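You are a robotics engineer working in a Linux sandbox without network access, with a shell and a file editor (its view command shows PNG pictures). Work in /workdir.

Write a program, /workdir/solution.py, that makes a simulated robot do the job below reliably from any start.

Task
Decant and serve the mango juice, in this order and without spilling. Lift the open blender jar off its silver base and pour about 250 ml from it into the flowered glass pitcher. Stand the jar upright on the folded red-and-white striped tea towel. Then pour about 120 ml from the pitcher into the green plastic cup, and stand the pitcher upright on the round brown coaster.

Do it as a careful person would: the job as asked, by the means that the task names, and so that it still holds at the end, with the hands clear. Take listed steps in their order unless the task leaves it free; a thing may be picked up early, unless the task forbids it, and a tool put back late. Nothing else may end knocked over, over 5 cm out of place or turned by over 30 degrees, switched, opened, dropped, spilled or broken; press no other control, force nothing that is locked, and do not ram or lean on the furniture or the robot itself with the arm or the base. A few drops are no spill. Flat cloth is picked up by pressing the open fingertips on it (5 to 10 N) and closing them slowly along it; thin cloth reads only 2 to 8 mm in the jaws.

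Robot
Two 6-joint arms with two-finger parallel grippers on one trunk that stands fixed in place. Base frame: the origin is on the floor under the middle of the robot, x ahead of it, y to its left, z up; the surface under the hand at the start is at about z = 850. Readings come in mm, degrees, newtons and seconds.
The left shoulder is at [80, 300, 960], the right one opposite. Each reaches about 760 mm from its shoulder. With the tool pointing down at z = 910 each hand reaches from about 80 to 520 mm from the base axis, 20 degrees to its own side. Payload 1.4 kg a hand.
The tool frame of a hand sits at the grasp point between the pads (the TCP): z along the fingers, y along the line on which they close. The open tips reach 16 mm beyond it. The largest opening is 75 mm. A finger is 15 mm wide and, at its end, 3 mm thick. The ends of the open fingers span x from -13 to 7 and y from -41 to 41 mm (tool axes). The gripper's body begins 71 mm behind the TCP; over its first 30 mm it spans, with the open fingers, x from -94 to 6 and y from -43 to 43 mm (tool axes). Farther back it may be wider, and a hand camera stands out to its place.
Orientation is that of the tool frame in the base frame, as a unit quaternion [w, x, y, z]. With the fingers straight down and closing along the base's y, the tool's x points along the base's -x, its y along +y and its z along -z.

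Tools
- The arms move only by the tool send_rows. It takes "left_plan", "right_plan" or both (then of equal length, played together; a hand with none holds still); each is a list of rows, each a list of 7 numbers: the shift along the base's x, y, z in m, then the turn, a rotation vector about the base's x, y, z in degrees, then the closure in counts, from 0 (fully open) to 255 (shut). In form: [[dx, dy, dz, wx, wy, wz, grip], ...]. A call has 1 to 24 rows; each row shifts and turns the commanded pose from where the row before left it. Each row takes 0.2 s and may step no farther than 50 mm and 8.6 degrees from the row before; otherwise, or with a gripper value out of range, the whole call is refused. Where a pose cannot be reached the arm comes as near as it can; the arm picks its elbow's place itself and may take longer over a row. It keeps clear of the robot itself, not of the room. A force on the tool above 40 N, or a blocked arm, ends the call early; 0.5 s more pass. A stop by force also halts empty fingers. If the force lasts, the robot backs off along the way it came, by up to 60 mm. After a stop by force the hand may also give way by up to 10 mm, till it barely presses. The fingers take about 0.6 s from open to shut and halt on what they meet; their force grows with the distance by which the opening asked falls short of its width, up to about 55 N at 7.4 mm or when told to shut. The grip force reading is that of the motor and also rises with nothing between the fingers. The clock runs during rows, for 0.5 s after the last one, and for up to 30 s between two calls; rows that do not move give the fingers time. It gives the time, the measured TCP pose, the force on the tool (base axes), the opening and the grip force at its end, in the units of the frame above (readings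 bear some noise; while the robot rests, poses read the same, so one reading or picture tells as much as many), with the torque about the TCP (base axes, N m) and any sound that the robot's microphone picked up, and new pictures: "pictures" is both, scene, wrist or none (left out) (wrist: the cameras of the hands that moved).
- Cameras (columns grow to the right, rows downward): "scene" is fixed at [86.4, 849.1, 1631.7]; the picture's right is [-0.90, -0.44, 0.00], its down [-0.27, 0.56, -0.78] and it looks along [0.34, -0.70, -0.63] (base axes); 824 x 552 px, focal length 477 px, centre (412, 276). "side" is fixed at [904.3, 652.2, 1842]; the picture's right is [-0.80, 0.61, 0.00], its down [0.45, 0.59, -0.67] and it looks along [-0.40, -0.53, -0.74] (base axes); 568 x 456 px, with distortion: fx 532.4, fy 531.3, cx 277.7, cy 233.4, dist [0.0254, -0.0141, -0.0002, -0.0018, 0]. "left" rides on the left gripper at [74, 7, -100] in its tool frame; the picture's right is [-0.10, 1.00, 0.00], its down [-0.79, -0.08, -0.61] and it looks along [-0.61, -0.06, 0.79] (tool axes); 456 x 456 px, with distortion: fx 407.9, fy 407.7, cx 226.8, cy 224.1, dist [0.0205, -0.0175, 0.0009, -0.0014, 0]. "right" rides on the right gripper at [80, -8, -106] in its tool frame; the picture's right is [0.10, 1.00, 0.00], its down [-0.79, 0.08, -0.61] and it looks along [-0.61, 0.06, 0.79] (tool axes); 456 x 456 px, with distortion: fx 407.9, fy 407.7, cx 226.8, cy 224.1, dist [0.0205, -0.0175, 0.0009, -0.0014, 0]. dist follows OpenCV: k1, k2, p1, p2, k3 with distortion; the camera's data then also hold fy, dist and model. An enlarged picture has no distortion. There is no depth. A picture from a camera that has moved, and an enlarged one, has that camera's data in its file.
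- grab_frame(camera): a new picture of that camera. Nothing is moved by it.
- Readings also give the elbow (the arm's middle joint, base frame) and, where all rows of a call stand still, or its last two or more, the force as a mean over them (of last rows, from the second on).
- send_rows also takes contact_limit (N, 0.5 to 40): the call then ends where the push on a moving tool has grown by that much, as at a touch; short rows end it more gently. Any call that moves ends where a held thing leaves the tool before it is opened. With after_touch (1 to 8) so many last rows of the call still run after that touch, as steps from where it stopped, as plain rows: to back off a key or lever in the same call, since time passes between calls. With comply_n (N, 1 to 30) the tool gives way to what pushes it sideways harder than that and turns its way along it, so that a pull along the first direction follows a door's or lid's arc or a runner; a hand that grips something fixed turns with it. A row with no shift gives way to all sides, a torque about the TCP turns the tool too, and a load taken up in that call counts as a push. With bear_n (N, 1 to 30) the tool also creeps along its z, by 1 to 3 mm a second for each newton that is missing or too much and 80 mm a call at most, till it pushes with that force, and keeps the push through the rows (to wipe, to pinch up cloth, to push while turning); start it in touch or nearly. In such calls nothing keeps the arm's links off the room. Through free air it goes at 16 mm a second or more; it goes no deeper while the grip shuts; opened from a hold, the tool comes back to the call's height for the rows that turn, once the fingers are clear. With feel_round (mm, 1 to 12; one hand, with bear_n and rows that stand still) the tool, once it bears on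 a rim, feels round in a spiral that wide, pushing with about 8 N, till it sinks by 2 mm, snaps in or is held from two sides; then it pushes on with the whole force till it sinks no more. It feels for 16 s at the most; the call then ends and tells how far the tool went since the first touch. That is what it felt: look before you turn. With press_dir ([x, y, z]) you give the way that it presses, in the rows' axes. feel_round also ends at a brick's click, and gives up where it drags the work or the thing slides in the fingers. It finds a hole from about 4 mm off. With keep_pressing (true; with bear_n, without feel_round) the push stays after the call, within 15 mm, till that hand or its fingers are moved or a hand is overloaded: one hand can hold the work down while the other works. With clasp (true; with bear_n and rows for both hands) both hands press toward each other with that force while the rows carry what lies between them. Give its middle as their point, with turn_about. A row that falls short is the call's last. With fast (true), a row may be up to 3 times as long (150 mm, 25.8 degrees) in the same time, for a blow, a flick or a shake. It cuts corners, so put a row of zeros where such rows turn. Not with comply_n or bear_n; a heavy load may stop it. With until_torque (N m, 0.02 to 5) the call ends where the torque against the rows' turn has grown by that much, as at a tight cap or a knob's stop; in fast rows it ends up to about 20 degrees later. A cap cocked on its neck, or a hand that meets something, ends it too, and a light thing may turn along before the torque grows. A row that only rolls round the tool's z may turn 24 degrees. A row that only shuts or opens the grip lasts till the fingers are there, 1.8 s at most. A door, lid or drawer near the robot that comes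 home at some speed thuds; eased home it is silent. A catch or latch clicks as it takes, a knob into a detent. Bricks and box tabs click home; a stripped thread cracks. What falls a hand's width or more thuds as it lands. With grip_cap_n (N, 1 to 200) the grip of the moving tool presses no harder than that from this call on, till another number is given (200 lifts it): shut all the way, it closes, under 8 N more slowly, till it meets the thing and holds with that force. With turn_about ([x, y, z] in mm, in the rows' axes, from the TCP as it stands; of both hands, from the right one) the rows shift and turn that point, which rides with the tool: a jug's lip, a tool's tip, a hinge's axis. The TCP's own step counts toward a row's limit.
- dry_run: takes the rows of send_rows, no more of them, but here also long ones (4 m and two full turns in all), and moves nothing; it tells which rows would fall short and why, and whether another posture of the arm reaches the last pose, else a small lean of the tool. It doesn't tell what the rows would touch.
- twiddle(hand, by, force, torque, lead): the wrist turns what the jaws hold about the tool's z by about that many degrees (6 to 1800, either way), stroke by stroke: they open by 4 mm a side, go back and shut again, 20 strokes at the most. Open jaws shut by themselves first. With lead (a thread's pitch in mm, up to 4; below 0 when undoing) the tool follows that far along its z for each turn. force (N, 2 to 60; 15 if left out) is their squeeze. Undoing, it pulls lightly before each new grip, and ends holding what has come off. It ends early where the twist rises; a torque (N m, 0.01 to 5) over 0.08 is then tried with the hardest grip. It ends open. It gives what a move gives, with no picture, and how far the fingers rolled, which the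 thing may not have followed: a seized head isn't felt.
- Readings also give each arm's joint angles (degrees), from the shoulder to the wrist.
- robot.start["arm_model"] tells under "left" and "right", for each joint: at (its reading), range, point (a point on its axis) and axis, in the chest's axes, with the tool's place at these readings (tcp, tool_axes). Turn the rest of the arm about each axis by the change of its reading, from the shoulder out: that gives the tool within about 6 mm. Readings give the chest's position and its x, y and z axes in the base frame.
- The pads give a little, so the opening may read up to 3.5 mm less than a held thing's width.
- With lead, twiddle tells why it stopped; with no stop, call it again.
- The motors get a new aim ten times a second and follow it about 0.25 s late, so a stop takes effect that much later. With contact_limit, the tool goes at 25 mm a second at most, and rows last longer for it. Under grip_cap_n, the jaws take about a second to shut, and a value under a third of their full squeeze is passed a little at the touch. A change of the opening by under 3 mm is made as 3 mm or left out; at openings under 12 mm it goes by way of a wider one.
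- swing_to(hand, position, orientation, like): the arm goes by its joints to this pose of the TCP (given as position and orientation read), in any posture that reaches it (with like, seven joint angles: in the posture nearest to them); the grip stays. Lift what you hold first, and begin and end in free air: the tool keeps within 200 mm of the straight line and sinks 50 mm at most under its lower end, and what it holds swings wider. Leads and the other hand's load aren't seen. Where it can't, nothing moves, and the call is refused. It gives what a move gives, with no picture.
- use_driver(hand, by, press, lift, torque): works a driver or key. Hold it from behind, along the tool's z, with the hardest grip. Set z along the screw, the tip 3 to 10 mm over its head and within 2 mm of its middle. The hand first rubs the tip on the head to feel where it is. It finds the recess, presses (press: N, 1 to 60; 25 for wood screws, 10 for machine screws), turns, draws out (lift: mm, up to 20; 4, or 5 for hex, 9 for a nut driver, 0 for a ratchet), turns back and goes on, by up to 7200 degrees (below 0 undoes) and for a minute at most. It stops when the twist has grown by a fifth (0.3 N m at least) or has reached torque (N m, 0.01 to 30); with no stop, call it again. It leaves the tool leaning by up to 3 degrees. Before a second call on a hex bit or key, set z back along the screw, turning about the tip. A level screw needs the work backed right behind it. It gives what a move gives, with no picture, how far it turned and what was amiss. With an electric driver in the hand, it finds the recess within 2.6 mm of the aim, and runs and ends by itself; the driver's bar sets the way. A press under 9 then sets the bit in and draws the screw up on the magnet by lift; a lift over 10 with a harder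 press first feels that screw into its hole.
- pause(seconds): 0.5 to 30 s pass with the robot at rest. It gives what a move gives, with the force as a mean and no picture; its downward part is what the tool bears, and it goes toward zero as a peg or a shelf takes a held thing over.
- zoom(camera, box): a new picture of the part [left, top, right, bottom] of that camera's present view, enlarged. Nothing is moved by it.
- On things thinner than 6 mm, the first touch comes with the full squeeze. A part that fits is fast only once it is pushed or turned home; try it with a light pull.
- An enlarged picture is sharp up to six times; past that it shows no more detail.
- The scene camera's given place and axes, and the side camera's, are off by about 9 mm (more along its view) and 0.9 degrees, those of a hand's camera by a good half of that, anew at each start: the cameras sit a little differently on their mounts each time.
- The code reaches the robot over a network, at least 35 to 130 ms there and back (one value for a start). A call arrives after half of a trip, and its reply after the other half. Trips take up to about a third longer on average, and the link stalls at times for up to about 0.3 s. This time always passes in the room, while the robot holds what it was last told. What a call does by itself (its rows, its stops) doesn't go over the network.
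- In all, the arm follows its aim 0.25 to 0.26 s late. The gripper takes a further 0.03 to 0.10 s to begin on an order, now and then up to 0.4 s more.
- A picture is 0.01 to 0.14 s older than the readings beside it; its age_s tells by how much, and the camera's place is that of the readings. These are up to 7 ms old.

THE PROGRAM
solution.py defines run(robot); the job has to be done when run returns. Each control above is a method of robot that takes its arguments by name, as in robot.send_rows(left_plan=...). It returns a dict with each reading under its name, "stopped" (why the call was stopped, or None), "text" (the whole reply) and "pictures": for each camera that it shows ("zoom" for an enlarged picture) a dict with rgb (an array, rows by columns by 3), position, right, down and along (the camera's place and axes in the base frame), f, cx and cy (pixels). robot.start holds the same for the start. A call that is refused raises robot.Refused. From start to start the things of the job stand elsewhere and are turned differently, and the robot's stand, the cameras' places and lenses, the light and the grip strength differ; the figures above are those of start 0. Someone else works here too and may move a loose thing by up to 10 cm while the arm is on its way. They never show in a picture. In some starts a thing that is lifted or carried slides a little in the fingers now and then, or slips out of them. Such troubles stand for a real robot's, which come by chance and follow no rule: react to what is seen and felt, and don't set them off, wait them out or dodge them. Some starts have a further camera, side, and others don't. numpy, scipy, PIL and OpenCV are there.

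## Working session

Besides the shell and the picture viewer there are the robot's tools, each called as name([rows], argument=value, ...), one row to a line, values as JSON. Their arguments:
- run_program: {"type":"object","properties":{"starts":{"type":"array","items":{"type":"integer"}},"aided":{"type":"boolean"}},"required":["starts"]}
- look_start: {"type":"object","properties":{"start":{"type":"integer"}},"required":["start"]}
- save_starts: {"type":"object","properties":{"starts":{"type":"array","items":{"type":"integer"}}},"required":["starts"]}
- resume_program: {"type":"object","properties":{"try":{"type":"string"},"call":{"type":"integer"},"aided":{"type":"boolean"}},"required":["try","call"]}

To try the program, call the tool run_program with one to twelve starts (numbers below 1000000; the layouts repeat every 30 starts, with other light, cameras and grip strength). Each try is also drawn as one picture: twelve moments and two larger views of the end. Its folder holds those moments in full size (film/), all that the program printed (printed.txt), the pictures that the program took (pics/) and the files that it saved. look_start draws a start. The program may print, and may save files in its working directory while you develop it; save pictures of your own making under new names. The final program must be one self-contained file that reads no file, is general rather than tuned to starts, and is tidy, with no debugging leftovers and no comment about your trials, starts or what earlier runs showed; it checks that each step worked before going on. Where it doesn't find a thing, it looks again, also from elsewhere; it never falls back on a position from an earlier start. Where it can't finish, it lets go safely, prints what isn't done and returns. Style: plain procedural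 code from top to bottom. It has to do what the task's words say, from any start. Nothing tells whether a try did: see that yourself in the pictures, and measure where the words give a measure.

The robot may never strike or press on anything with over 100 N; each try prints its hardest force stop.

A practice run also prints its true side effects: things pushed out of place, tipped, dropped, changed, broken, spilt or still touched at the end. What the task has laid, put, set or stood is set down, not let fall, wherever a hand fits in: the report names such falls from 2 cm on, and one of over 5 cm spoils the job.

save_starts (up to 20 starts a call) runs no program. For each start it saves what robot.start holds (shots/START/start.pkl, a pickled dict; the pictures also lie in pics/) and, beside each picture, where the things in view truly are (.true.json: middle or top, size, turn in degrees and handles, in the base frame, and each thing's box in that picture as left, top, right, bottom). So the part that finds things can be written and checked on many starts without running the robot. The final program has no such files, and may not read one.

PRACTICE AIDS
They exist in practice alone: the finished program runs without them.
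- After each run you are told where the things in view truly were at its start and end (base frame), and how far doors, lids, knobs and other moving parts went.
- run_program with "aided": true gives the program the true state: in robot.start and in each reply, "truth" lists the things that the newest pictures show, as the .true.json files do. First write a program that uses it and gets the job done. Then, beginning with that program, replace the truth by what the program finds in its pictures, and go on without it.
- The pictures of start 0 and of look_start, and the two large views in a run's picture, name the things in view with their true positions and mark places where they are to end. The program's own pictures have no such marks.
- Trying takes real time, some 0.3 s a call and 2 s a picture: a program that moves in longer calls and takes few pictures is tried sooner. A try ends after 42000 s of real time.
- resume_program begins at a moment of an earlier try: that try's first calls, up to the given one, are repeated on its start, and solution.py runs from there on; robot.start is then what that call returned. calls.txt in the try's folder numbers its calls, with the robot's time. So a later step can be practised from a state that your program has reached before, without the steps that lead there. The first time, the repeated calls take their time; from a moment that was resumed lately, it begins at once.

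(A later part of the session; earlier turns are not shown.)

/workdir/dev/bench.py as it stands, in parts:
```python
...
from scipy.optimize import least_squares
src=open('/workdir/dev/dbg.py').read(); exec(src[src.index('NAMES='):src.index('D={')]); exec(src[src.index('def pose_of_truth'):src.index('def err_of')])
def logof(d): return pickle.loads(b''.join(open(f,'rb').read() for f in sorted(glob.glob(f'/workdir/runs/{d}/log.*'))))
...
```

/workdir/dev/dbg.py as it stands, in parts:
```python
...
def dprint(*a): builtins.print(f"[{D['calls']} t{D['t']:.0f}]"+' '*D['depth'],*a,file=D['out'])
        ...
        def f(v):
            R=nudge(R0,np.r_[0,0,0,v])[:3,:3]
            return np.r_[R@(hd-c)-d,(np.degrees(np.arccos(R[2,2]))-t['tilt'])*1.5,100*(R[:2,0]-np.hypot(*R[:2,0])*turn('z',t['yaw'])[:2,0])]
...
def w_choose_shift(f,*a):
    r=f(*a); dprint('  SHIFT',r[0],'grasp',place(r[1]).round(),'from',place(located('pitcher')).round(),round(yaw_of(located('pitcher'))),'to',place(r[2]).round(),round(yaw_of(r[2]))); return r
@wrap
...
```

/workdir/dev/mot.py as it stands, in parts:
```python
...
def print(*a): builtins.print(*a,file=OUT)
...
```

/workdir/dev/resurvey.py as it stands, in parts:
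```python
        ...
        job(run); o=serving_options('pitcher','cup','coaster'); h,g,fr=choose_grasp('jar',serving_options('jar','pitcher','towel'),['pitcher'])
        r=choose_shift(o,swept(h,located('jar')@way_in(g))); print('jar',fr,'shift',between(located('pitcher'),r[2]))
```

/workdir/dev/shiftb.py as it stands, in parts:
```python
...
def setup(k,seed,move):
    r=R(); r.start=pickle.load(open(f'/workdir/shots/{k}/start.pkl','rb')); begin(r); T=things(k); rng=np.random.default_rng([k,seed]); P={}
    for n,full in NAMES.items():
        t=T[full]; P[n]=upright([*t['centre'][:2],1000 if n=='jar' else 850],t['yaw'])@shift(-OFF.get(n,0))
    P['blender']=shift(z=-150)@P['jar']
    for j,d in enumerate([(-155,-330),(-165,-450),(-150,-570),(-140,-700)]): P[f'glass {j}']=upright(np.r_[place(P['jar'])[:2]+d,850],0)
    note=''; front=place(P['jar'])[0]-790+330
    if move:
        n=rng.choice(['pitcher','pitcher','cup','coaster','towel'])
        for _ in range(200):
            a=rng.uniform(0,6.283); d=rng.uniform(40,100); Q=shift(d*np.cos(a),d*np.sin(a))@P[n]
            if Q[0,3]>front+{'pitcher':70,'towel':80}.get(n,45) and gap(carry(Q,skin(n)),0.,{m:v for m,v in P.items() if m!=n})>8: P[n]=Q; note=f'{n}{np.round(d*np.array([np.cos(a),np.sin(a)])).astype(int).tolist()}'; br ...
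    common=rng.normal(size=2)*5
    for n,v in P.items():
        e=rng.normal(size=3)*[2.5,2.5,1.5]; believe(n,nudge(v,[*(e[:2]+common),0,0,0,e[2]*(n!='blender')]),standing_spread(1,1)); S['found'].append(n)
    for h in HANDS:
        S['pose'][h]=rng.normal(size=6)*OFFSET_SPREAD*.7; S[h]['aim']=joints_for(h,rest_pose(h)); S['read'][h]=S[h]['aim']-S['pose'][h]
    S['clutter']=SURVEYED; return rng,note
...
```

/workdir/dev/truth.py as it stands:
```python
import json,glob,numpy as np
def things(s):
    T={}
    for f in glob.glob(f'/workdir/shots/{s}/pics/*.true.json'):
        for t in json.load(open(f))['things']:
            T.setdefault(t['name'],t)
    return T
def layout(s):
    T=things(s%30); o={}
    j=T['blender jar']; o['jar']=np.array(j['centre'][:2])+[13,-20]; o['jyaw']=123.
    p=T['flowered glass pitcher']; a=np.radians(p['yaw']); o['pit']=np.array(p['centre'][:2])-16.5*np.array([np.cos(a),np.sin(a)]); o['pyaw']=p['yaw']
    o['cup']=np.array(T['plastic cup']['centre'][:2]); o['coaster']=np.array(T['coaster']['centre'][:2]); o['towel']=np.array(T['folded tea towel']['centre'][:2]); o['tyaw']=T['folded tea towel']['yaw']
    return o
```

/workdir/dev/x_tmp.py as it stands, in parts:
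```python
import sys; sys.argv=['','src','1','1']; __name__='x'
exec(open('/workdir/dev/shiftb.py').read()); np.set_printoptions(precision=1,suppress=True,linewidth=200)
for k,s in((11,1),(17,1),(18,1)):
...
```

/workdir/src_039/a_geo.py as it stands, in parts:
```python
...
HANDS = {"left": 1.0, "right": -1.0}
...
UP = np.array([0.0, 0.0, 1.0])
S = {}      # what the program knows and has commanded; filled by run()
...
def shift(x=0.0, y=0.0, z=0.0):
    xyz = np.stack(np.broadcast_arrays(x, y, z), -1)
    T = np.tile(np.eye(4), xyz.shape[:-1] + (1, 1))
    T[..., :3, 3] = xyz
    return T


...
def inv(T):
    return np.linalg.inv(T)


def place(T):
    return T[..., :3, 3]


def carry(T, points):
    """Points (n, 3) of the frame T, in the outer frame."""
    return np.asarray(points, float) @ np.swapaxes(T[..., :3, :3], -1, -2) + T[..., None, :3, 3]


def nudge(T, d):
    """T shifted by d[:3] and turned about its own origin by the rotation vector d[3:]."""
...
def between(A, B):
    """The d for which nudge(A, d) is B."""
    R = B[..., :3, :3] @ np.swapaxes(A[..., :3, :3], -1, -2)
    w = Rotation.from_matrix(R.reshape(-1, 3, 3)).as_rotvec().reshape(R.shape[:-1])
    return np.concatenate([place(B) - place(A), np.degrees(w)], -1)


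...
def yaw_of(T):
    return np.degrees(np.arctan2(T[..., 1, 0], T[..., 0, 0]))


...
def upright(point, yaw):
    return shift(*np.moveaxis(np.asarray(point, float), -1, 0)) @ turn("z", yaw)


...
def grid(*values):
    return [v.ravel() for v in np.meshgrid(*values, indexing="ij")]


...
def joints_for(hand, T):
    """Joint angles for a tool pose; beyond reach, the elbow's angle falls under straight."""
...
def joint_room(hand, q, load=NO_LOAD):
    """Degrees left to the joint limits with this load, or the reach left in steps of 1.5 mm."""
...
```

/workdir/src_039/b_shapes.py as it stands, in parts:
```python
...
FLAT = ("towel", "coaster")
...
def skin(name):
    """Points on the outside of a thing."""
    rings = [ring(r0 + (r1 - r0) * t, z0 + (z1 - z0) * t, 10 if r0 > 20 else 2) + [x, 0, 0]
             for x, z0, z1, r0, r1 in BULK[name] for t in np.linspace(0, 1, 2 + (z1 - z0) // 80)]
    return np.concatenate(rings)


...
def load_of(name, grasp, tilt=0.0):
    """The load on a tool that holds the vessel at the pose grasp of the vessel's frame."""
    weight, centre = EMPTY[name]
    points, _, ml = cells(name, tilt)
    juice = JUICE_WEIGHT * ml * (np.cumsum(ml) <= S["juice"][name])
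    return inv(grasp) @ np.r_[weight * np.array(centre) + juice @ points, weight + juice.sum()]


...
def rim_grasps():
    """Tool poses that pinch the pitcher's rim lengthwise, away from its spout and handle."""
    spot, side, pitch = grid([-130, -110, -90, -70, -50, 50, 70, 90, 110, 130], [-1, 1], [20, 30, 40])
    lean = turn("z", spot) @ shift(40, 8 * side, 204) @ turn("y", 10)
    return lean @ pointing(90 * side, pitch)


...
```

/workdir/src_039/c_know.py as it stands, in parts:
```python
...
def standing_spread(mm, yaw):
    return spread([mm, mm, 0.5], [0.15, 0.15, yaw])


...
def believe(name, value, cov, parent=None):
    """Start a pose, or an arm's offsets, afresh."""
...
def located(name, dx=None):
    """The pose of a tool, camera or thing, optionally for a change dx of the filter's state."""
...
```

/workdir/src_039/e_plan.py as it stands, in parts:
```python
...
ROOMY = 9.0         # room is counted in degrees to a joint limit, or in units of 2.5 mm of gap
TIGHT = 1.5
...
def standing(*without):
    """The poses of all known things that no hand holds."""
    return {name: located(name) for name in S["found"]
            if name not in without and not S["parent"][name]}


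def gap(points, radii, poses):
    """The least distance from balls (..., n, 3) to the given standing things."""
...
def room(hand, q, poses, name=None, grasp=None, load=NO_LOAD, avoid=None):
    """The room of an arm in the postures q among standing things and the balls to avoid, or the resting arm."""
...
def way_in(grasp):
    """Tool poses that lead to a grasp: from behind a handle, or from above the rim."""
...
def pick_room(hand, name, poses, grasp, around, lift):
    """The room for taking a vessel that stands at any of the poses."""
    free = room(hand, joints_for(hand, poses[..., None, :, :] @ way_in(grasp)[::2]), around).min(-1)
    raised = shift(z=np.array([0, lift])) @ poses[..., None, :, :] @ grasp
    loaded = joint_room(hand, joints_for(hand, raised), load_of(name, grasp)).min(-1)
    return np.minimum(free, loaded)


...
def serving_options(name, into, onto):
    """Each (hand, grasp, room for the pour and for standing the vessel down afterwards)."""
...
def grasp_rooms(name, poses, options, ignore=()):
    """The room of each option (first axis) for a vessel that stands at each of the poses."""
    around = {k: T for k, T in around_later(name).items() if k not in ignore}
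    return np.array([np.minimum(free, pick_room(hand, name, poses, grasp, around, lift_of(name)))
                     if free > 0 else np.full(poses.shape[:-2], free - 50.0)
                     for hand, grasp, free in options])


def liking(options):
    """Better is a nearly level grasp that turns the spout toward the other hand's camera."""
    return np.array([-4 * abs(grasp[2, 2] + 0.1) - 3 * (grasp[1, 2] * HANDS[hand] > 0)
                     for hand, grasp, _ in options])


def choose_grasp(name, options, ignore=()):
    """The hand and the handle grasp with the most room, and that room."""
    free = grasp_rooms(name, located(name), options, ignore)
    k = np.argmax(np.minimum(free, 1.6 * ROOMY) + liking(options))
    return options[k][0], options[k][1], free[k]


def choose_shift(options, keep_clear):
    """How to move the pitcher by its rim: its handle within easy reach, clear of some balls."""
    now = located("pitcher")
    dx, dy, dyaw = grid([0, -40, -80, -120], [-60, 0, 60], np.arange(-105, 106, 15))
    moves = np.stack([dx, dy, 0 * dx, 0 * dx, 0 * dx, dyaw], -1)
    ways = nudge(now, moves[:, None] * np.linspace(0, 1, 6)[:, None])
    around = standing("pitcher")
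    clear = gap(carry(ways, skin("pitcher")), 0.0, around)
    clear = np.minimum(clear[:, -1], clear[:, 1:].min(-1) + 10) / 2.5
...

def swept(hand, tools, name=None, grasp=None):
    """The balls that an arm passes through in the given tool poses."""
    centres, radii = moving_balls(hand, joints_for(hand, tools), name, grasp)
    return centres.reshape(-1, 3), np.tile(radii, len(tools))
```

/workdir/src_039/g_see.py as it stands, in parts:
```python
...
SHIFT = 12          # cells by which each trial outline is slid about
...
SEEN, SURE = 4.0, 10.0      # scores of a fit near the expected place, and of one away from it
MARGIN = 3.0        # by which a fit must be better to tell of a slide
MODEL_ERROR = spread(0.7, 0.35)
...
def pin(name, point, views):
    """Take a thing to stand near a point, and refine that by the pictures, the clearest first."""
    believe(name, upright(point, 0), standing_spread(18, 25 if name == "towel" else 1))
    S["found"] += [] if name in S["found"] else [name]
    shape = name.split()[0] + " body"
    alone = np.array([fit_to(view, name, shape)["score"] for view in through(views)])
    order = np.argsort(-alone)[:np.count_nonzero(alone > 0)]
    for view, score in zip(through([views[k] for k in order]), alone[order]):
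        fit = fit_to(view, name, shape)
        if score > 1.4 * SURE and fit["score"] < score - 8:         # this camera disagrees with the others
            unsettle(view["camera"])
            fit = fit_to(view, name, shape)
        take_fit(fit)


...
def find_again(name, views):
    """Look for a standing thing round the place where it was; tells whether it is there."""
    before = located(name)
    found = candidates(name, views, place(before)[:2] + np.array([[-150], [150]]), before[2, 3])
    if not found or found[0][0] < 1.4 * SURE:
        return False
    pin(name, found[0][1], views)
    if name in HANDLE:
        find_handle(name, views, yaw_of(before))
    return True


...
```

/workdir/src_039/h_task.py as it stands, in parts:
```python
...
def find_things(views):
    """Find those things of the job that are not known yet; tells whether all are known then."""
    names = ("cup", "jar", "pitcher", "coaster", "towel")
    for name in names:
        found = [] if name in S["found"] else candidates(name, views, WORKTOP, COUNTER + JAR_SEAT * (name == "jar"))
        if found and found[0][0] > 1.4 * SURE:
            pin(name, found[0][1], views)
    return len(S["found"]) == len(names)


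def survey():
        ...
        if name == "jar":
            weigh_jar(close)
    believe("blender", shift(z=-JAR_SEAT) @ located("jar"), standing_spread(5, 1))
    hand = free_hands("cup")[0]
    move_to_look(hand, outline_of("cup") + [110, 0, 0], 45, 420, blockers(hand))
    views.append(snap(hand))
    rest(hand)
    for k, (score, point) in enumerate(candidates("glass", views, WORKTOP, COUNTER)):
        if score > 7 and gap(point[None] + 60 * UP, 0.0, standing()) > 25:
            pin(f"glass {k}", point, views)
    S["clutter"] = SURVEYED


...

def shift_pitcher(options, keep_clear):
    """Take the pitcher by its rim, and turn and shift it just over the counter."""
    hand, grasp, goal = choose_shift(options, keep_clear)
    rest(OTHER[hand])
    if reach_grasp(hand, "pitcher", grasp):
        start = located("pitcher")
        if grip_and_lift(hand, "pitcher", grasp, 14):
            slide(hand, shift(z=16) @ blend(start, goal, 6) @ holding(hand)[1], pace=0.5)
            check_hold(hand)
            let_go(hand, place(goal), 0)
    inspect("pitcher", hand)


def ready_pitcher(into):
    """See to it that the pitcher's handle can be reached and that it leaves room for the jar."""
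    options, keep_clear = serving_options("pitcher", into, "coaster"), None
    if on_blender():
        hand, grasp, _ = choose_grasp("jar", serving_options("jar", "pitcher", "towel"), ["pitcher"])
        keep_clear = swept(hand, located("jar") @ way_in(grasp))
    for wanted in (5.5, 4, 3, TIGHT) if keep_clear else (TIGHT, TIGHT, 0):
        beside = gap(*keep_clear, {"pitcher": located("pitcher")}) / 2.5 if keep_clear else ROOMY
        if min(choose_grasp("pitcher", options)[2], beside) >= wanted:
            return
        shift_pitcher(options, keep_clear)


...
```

```bash
cd /workdir && export OMP_NUM_THREADS=1; python - <<'EOF'
import sys; sys.path.insert(0,'dev'); from ed import *
sub('src/h_task.py',
 ("if score > 7 and gap(","if score > FOUND and gap("),
 ("found[0][0] > 1.4 * SURE","found[0][0] > FOUND"),
 ('''def shift_pitcher(options, keep_clear):
    """Take the pitcher by its rim, and turn and shift it just over the counter."""
    hand, grasp, goal = choose_shift(options, keep_clear)
''','''def shift_pitcher(hand, grasp, goal):
    """Take the pitcher by its rim, and turn and shift it just over the counter."""
'''),
 ('''        beside = gap(*keep_clear, {"pitcher": located("pitcher")}) / 2.5 if keep_clear else ROOMY
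        if min(choose_grasp("pitcher", options)[2], beside) >= wanted:
            return
        shift_pitcher(options, keep_clear)
''','''        free = min(choose_grasp("pitcher", options)[2], room_beside(located("pitcher"), keep_clear))
        move = free < wanted and choose_shift(options, keep_clear)
        if not move:
            return
        shift_pitcher(*move)
'''))
sub('src/g_see.py',
 ("MARGIN = 3.0 ","FOUND = 14.0        # the score of a thing that is looked for in several pictures\nMARGIN = 3.0 "),
 ("found[0][0] < 1.4 * SURE","found[0][0] < FOUND"),("score > 1.4 * SURE","score > FOUND"))
cut('src/e_plan.py','def choose_shift(','def swept(','''def room_beside(poses, balls):
    """The room between the pitcher at each of the poses and the balls, if there are any."""
    return gap(carry(inv(poses), balls[0]), balls[1], {"pitcher": np.eye(4)}) / 2.5 if balls else ROOMY


def choose_shift(options, keep_clear):
    """The hand, rim grasp and goal that bring the pitcher's handle within reach and keep some balls clear."""
    now = located("pitcher")
    dx, dy, dyaw = grid([0, -20, -40, -60, -80, -120], [0, -30, 30, -60, 60, -90], np.r_[0:106:15, -105:0:15])
    moves = np.stack([dx, dy, 0 * dx, 0 * dx, 0 * dx, dyaw], -1)
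    ways = nudge(now, moves[:, None] * np.linspace(0, 1, 6)[:, None])
    around = standing("pitcher")
    clear = gap(carry(ways, skin("pitcher")), 0.0, around)
    clear = np.minimum(clear[:, -1], clear[:, 1:].min(-1) + 10) / 2.5
    on_counter = ways[:, -1, 0, 3] > min(place(located(k))[0] for k in ("cup", "coaster")) + 40
    gain = (np.minimum(grasp_rooms("pitcher", ways[:, -1], options), ROOMY) + liking(options)[:, None]).max(0)
    gain = np.minimum(gain, room_beside(ways[:, -1], keep_clear)) - np.hypot(dx, dy) / 80 - np.abs(dyaw) / 60
    useful = (gain > gain[0]) & (clear >= TIGHT) & (on_counter | (dx == 0))         # the first move is none
    if not useful.any():
        return None
    ways, clear, gain = ways[useful], clear[useful], gain[useful]
    best, move = -np.inf, None
    for hand in HANDS:
        for grasp in rim_grasps():
            start = pick_room(hand, "pitcher", now, grasp, around, 20)
            if start < TIGHT:
                continue
            q = joints_for(hand, shift(z=15) @ ways @ grasp)
            free = room(hand, q, around, load=load_of("pitcher", grasp)).min(-1)
            free = np.minimum(np.minimum(free, start), clear)
            score = np.where(free < TIGHT, -np.inf, gain + 2 * np.minimum(free - 0.7 * ROOMY, 0) - 12 * grasp[2, 2])
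            if score.max() > best:
                best, move = score.max(), (hand, grasp, ways[np.argmax(score), -1])
    return move


''')
sub('dev/dbg.py',("r=f(*a); dprint('  SHIFT',","r=f(*a); r and dprint('  SHIFT',"))
sub('dev/shiftb.py',("    common=rng","""    if os.environ.get('PHANTOM'):
        for _ in range(200):
            p=np.r_[place(P['pitcher'])[:2]+rng.uniform([-260,-200],[0,200]),850]
            if gap(p[None]+60*UP,0.,P)>25: P['glass 9']=upright(p,0); note+=f' phantom{p[:2].round().astype(int).tolist()}'; break
    common=rng"""))
sub('dev/resurvey.py',("print('jar',fr,'shift',between(located('pitcher'),r[2]))","""print('jar',fr,'shift',r and between(located('pitcher'),r[2]))
        believe('glass 9',upright([308,192,850],0),standing_spread(1,1)); S['found'].append('glass 9'); r=choose_shift(o,swept(h,located('jar')@way_in(g))); print('with the phantom',r and between(located('pitcher'),r[2]))"""))
EOF
grep -n "1.4 \* SURE" src/*; timeout 200 python dev/resurvey.py src runs/042_start79; timeout 370 python dev/shiftb.py src 0 2 > v/shift_new0.txt; sort -n v/shift_new0.txt | awk '/\[/'
```

```text
  cand glass [(65, 630, -139), (63, 620, -257), (42, 635, -380), (30, 645, -510), (9, 402, 42), (7, 308, 192), (5, 703, -439), (5, 681, 503)]
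runs/042_start79 {'cup': [422, 13, 0], 'jar': [786, 196, 123], 'pitcher': [534, 170, 19], 'coaster': [369, 208, 0], 'towel': [467, 484, -20], 'blender': [786, 194, 123], 'glass 0': [630, -139, 0], 'glass 1': [619, -260, 0], 'glass 2': [634, -382, 0], 'glass 3': [643, -514, 0]}
jar 9.996955758473451 shift [-40. -60.   0.   0.   0.   0.]
with the phantom [-40. -60.   0.   0.   0.   0.]
0 0  l[-40,0,-30] | jar 7.9 pitcher 7.8 cpu 6
0 1  l[-40,-60,15] | jar 8.3 pitcher 6.7 cpu 6
1 0  r[0,0,-60] | jar 9.9 pitcher 9.6 cpu 5
1 1  r[0,0,-45] | jar 10.0 pitcher 9.2 cpu 5
6 0  l[-20,0,30] | jar 10.0 pitcher 10.2 cpu 5
6 1  l[-20,0,30] | jar 10.0 pitcher 8.3 cpu 5
7 0  r[0,0,30] | jar 8.3 pitcher 7.6 cpu 6
7 1  r[0,0,30] | jar 5.9 pitcher 6.9 cpu 6
8 1  r[0,0,-30] | jar 7.0 pitcher 10.4 cpu 5
9 0  l[-60,0,15] | jar 10.0 pitcher 8.6 cpu 5
9 1  l[-60,0,30] | jar 10.0 pitcher 9.4 cpu 5
11 0  r[-60,30,60] | jar 7.7 pitcher 10.0 cpu 5
11 1  r[-20,30,60] | jar 6.3 pitcher 8.1 cpu 5
13 0  r[-20,0,45] | jar -7.2 pitcher 8.7 FAIL cpu 5
13 1  r[-20,0,45] | jar 4.4 pitcher 6.3 cpu 5
14 0  r[-40,0,60] | jar 10.0 pitcher 9.2 cpu 6
14 1  r[-20,0,60] | jar 10.0 pitcher 8.0 cpu 6
16 0  l[-40,30,0] | jar 7.7 pitcher 10.4 cpu 5
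16 1  l[-20,-60,-30] | jar 10.0 pitcher 5.3 cpu 5
17 0  r[-120,30,45] | jar 7.9 pitcher 8.8 cpu 4
17 1  r[-60,-30,60] | jar 9.8 pitcher 9.4 cpu 5
18 0  l[-20,-30,45] | jar 0.0 pitcher 8.2 tight cpu 5
18 1  l[-40,-30,45] | jar 2.7 pitcher 7.7 cpu 5
19 0  l[-20,-90,0] | jar 10.0 pitcher 10.4 cpu 5
19 1  l[-20,-60,0] | jar 9.3 pitcher 10.2 cpu 5
20 0  l[0,0,15] | jar 10.0 pitcher 7.3 cpu 5
20 1  l[0,0,15] l[0,0,15] | jar 10.0 pitcher 7.9 cpu 6
23 0  r[0,0,60] | jar 7.2 pitcher 9.0 cpu 6
23 1  r[0,0,60] | jar 1.5 pitcher 10.4 cpu 6
26 0  r[0,0,30] | jar 8.9 pitcher 7.7 cpu 7
26 1  r[0,0,30] | jar 9.9 pitcher 8.4 cpu 6
28 0  l[0,0,-30] | jar 8.3 pitcher 9.3 cpu 7
28 1  l[-20,0,-15] | jar 4.4 pitcher 10.4 cpu 6
29 0  r[0,0,15] | jar 10.0 pitcher 8.6 cpu 6
29 1  r[0,0,15] | jar 10.0 pitcher 10.4 cpu 5
```

```bash
cd /workdir; export OMP_NUM_THREADS=1; cmp solution.py final_040.py && echo "solution = tidy 040"; grep -c . v/shift_new0.txt; grep -v '\[' v/shift_new0.txt | sort -n | awk '{print $1,$2,$5,$7,$8}' | tr '\n' ';'; echo; echo old; timeout 250 python dev/shiftb.py src_039 0 6 13 18 23 | sort -n; echo new;  timeout 250 python dev/shiftb.py src 0 6 13 18 23 | sort -n
```

```text
solution = tidy 040
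60
2 0 5.6 10.4 cpu;2 1 5.5 10.4 cpu;3 0 7.6 7.3 cpu;3 1 10.0 10.4 cpu;4 0 10.0 8.6 cpu;4 1 10.0 5.9 cpu;5 0 9.2 8.2 cpu;5 1 9.2 6.0 cpu;8 0 6.2 7.5 cpu;10 0 8.3 8.6 cpu;10 1 4.8 10.4 cpu;12 0 7.9 10.4 cpu;12 1 8.9 8.2 cpu;15 0 9.5 7.6 cpu;15 1 6.8 9.0 cpu;21 0 8.7 10.3 cpu;21 1 7.6 7.8 cpu;22 0 10.0 10.4 cpu;22 1 9.5 10.4 cpu;24 0 7.6 10.1 cpu;24 1 8.3 10.4 cpu;25 0 9.0 8.1 cpu;25 1 10.0 6.5 cpu;27 0 9.5 8.5 cpu;27 1 10.0 10.4 cpu;
old
13 0  r[-40,0,45] | jar -7.2 pitcher 9.8 FAIL cpu 5
13 1  r[0,0,60] | jar 4.4 pitcher 6.3 cpu 5
13 2  r[-40,0,45] | jar 0.3 pitcher 10.4 tight cpu 5
13 3  r[-40,0,45] | jar 3.4 pitcher 9.5 cpu 5
13 4  r[0,0,60] | jar 4.9 pitcher 8.0 cpu 5
13 5  r[0,0,60] | jar -5.3 pitcher 10.4 FAIL cpu 4
18 0  l[-40,-60,30] r[0,0,15] | jar 0.0 pitcher 8.2 tight cpu 7
18 1  l[-40,0,60] | jar 2.7 pitcher 7.7 cpu 5
18 2  l[-40,-60,45] | jar -4.6 pitcher 8.9 FAIL cpu 5
18 3  l[-40,-60,45] | jar 8.3 pitcher 8.4 cpu 5
18 4  l[-40,-60,45] | jar 5.1 pitcher 8.7 cpu 6
18 5  l[-40,-60,45] | jar 5.7 pitcher 7.0 cpu 6
23 0  r[0,0,60] | jar 7.2 pitcher 9.0 cpu 6
23 1  r[0,0,60] | jar 1.5 pitcher 10.4 cpu 6
23 2  r[0,0,60] | jar 10.0 pitcher 9.7 cpu 5
23 3  r[0,0,60] | jar 9.3 pitcher 9.4 cpu 6
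23 4  r[0,0,60] | jar 6.7 pitcher 9.2 cpu 5
23 5  r[0,0,60] | jar 1.4 pitcher 8.7 tight cpu 5
new
13 0  r[-20,0,45] | jar -7.2 pitcher 8.7 FAIL cpu 6
13 1  r[-20,0,45] | jar 4.4 pitcher 6.3 cpu 6
13 2  r[-20,0,45] | jar 0.3 pitcher 10.4 tight cpu 5
13 3  r[-40,0,45] | jar 3.4 pitcher 9.5 cpu 6
13 4  r[0,0,60] | jar 4.9 pitcher 8.0 cpu 6
13 5  r[0,0,60] | jar -5.3 pitcher 10.4 FAIL cpu 5
18 0  l[-20,-30,45] | jar 0.0 pitcher 8.2 tight cpu 6
18 1  l[-40,-30,45] | jar 2.7 pitcher 7.7 cpu 6
18 2  l[0,-30,45] | jar -4.6 pitcher 8.9 FAIL cpu 6
18 3  l[-20,-30,45] | jar 8.3 pitcher 9.0 cpu 6
18 4  l[0,-30,45] | jar 5.1 pitcher 9.1 cpu 5
18 5  l[-20,-30,45] | jar 5.7 pitcher 7.0 cpu 6
23 0  r[0,0,60] | jar 7.2 pitcher 9.0 cpu 6
23 1  r[0,0,60] | jar 1.5 pitcher 10.4 cpu 7
23 2  r[0,0,60] | jar 10.0 pitcher 9.7 cpu 6
23 3  r[0,0,60] | jar 9.3 pitcher 9.4 cpu 6
23 4  r[0,0,60] | jar 6.7 pitcher 9.2 cpu 6
23 5  r[0,0,60] | jar 1.4 pitcher 8.7 tight cpu 6
```

save_starts(starts=[73,78])

```text
shots/73: start.pkl, pics/000_scene.true.json, pics/000_right.true.json, pics/000_left.true.json, pics/000_side.true.json
shots/78: start.pkl, pics/000_scene.true.json, pics/000_right.true.json, pics/000_left.true.json, pics/000_side.true.json
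```

```bash
cd /workdir && export OMP_NUM_THREADS=1; cat > dev/x_tmp.py <<'EOF'
import sys; sys.argv=['','src','1','1']; __name__='x'
exec(open('/workdir/dev/shiftb.py').read()); np.set_printoptions(precision=1,suppress=True,linewidth=200)
for k,s in((13,0),(13,5),(18,2),(18,3)):
    setup(k,s,0); J=located('jar'); print(k,s,place(J),yaw_of(J),'offsets',S['pose']['left'])
    o=serving_options('jar','pitcher','towel'); fr=grasp_rooms('jar',J,o,['pitcher'])
    for i in np.argsort(-fr)[:4]:
        h,g,f=o[i]; q=joints_for(h,J@way_in(g)[::2]); qq=joints_for(h,shift(z=np.array([0,22]))@J@g)
        print('  ',h,place(g),'pitch',np.degrees(np.arcsin(-g[2,2])).round(),f'room {fr[i]:.1f} serve {f:.1f}','way',joint_room(h,q),room(h,q,standing('jar','pitcher',*FLAT)),'loaded',joint_room(h,qq,load_of('jar',g)),'q',qq[-1])
EOF
python dev/x_tmp.py; sed -i 's/^        believe(.glass 9.*$//' dev/resurvey.py; timeout 400 python dev/resurvey.py src runs/042_start73 runs/042_start78; grep -h "GRASP jar" runs/*/out.txt | head -3; ls runs | grep -E "start(13|18|43|48|23|53)$"
```

```text
13 0 [ 801.6   84.7 1000. ] 124.97737503627162 offsets [-0.2 -0.8 -0.4  1.8  0.9 -0.4]
   left [105.4  -7.9 109.1] pitch -8.0 room -7.2 serve 3.4 way [14.1  6.  -2.6] [14.1  6.  -2.6] loaded [-2.6 -7.2] q [ 22.1  73.5   8.6  -6.6 146.5  -9.9]
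   left [106.4  -7.9 135.5] pitch -11.0 room -10.4 serve 1.8 way [10.7  2.8 -5.4] [10.7  2.8 -5.4] loaded [ -5.4 -10.4] q [ 22.1  73.4   6.5  -9.8 145.9 -14.3]
   left [105.3  -8.  108.6] pitch -4.0 room -11.4 serve 2.4 way [10.3  2.2 -6.2] [10.3  2.2 -6.2] loaded [ -6.2 -11.4] q [ 21.9  72.7   5.8   4.2 146.8  -3.8]
   left [106.4  -7.9 135.1] pitch -8.0 room -13.0 serve 0.3 way [ 8.5  0.6 -7.6] [ 8.5  0.6 -7.6] loaded [ -7.6 -13. ] q [ 22.   72.6   4.8  -2.  146.4  -9.9]
13 5 [ 802.2   99.6 1000. ] 122.27100484709115 offsets [-0.7 -1.   1.7 -0.1 -0.2 -1.9]
   left [105.4  -7.9 109.1] pitch -8.0 room -5.3 serve 5.6 way [20.  10.9  1.5] [20.  10.9  1.5] loaded [ 1.5 -5.3] q [ 19.8  71.3  12.   -6.2 141.7  -7.9]
   left [106.4  -7.9 135.5] pitch -11.0 room -8.4 serve 2.3 way [16.8  8.1 -3.4] [16.8  8.1 -3.4] loaded [-3.4 -8.4] q [ 19.9  71.1  10.   -8.8 141.2 -11.7]
   left [105.3  -8.  108.6] pitch -4.0 room -9.6 serve 2.6 way [16.   7.2 -4.4] [16.   7.2 -4.4] loaded [-4.4 -9.6] q [ 19.7  70.6   9.1   3.8 141.9  -2.8]
   left [106.4  -7.9 135.1] pitch -8.0 room -11.2 serve 0.7 way [14.4  5.8 -5.7] [14.4  5.8 -5.7] loaded [ -5.7 -11.2] q [ 19.8  70.5   8.1  -1.5 141.7  -7.9]
18 2 [ 798.4   96.2 1000. ] 124.42214480968228 offsets [-1.1  0.9  1.2 -1.3 -1.  -0.1]
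   left [105.4  -7.9 109.1] pitch -8.0 room -4.6 serve 5.7 way [18.6 10.3  1.5] [18.6 10.3  1.5] loaded [ 1.5 -4.6] q [ 21.   71.4  11.9  -7.4 144.9  -9.2]
   left [106.4  -7.9 135.5] pitch -11.0 room -7.8 serve 6.0 way [15.3  7.4 -2.8] [15.3  7.4 -2.8] loaded [-2.8 -7.8] q [ 21.   71.3   9.9 -10.3 144.3 -13.4]
   left [105.3  -8.  108.6] pitch -4.0 room -8.9 serve 8.3 way [14.7  6.7 -3.6] [14.7  6.7 -3.6] loaded [-3.6 -8.9] q [ 20.8  70.7   9.1   3.1 145.2  -3.5]
   left [106.4  -7.9 135.1] pitch -8.0 room -10.4 serve 10.0 way [13.   5.2 -5. ] [13.   5.2 -5. ] loaded [ -5.  -10.4] q [ 20.9  70.6   8.1  -2.7 144.8  -9.2]
18 3 [ 777.5   98.8 1000. ] 122.17568463977699 offsets [ 0.2 -1.2 -1.7 -0.8 -0.9  0.5]
   left [105.3  -8.  108.6] pitch -4.0 room 8.3 serve 8.3 way [29.  24.4 14.1] [29.  24.4 14.1] loaded [14.1  8.4] q [ 20.6  55.8  37.5  -9.9 142.7  -3. ]
   left [106.4  -7.9 135.1] pitch -8.0 room 6.7 serve 10.0 way [29.4 22.8 12.6] [29.4 22.8 12.6] loaded [12.6  6.7] q [ 20.7  56.5  34.8 -14.5 142.4  -8.2]
   left [105.4  -7.9 109.1] pitch -8.0 room 4.7 serve 4.7 way [29.3 28.8 18.2] [29.3 23.9 16.2] loaded [18.2 13.1] q [ 20.7  54.9  43.8 -21.9 142.5  -8.2]
   left [106.4  -7.9 135.5] pitch -11.0 room 3.4 serve 3.4 way [30.  25.5 15.3] [30.  25.5 15.3] loaded [15.3  9.8] q [ 20.8  55.8  39.4 -23.3 142.  -12.1]
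  cand glass [(59, 637, -479), (55, 622, -357), (47, 636, -234), (38, 647, -611), (13, 404, -115), (7, 293, 496), (6, 374, -94), (4, 730, -191), (4, 569, -546)]
runs/042_start73 {'cup': [390, -137, 0], 'jar': [787, 95, 123], 'pitcher': [600, -94, -5], 'coaster': [378, 71, 0], 'towel': [460, 378, -19], 'blender': [786, 96, 123], 'glass 0': [637, -484, 0], 'glass 1': [623, -363, 0], 'glass 2': [635, -238, 0], 'glass 3': [647, -615, 0]}
jar 1.3087429449216046 shift [-20.   0.   0.   0.  -0.  60.]
  cand glass [(105, 641, -230), (54, 631, -352), (45, 650, -472), (28, 657, -603), (11, 845, 440), (9, 777, 59), (8, 455, -90), (6, 822, 60), (5, 760, 213), (5, 720, 32)]
runs/042_start78 {'cup': [442, -105, 0], 'jar': [795, 102, 123], 'pitcher': [596, 31, -96], 'coaster': [401, 32, 0], 'towel': [485, 293, 22], 'blender': [793, 102, 123], 'glass 0': [643, -231, 0], 'glass 1': [633, -353, 0], 'glass 2': [649, -474, 0], 'glass 3': [661, -605, 0]}
jar 2.3028943724110906 shift [-40. -30.   0.   0.  -0.  45.]
[52 t87]    GRASP jar left 10.0 [105.  -8. 108.] [0.0, -1.0, 0.0] ignoring
[109 t165]    GRASP jar left 10.0 [105.  -8. 108.] [0.0, -1.0, 0.0] 
012_start13
012_start18
012_start23
025_start53
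026_start43
036_start48
```

```bash
cd /workdir && ls && ls src && wc -l src/* solution.py final_040.py && cat mkfinal.sh mk2.sh && diff -rq src src_039
```

```text
__pycache__
dev
dg.sh
final_040.py
mk.sh
mk2.sh
mkfinal.sh
mont.py
pics
pr.sh
runs
shots
solution.py
src
src_026
src_028
src_036
src_038
src_039
start0
tab.py
v
a_geo.py
b_shapes.py
c_know.py
d_move.py
e_plan.py
f_view.py
g_see.py
g_tell.py
h_task.py
   208 src/a_geo.py
   127 src/b_shapes.py
   142 src/c_know.py
   135 src/d_move.py
   306 src/e_plan.py
   122 src/f_view.py
   519 src/g_see.py
    53 src/g_tell.py
   619 src/h_task.py
  2225 solution.py
  2225 final_040.py
  6681 total
#!/bin/bash
cd /workdir; python - <<'PY'
import glob,re
s='\n\n'.join(open(f).read().strip('\n')+'\n' for f in sorted(glob.glob('src/[a-h]_*.py')))
open('solution.py','w').write(re.sub(r'\n{4,}','\n\n\n',s))
PY
#!/bin/bash
# mk2.sh [extra dev files]: development build with logging
cd /workdir; cat src/[a-h]_*.py "$@" dev/dbg.py > solution.py
Files src/e_plan.py and src_039/e_plan.py differ
Files src/g_see.py and src_039/g_see.py differ
Files src/h_task.py and src_039/h_task.py differ
```

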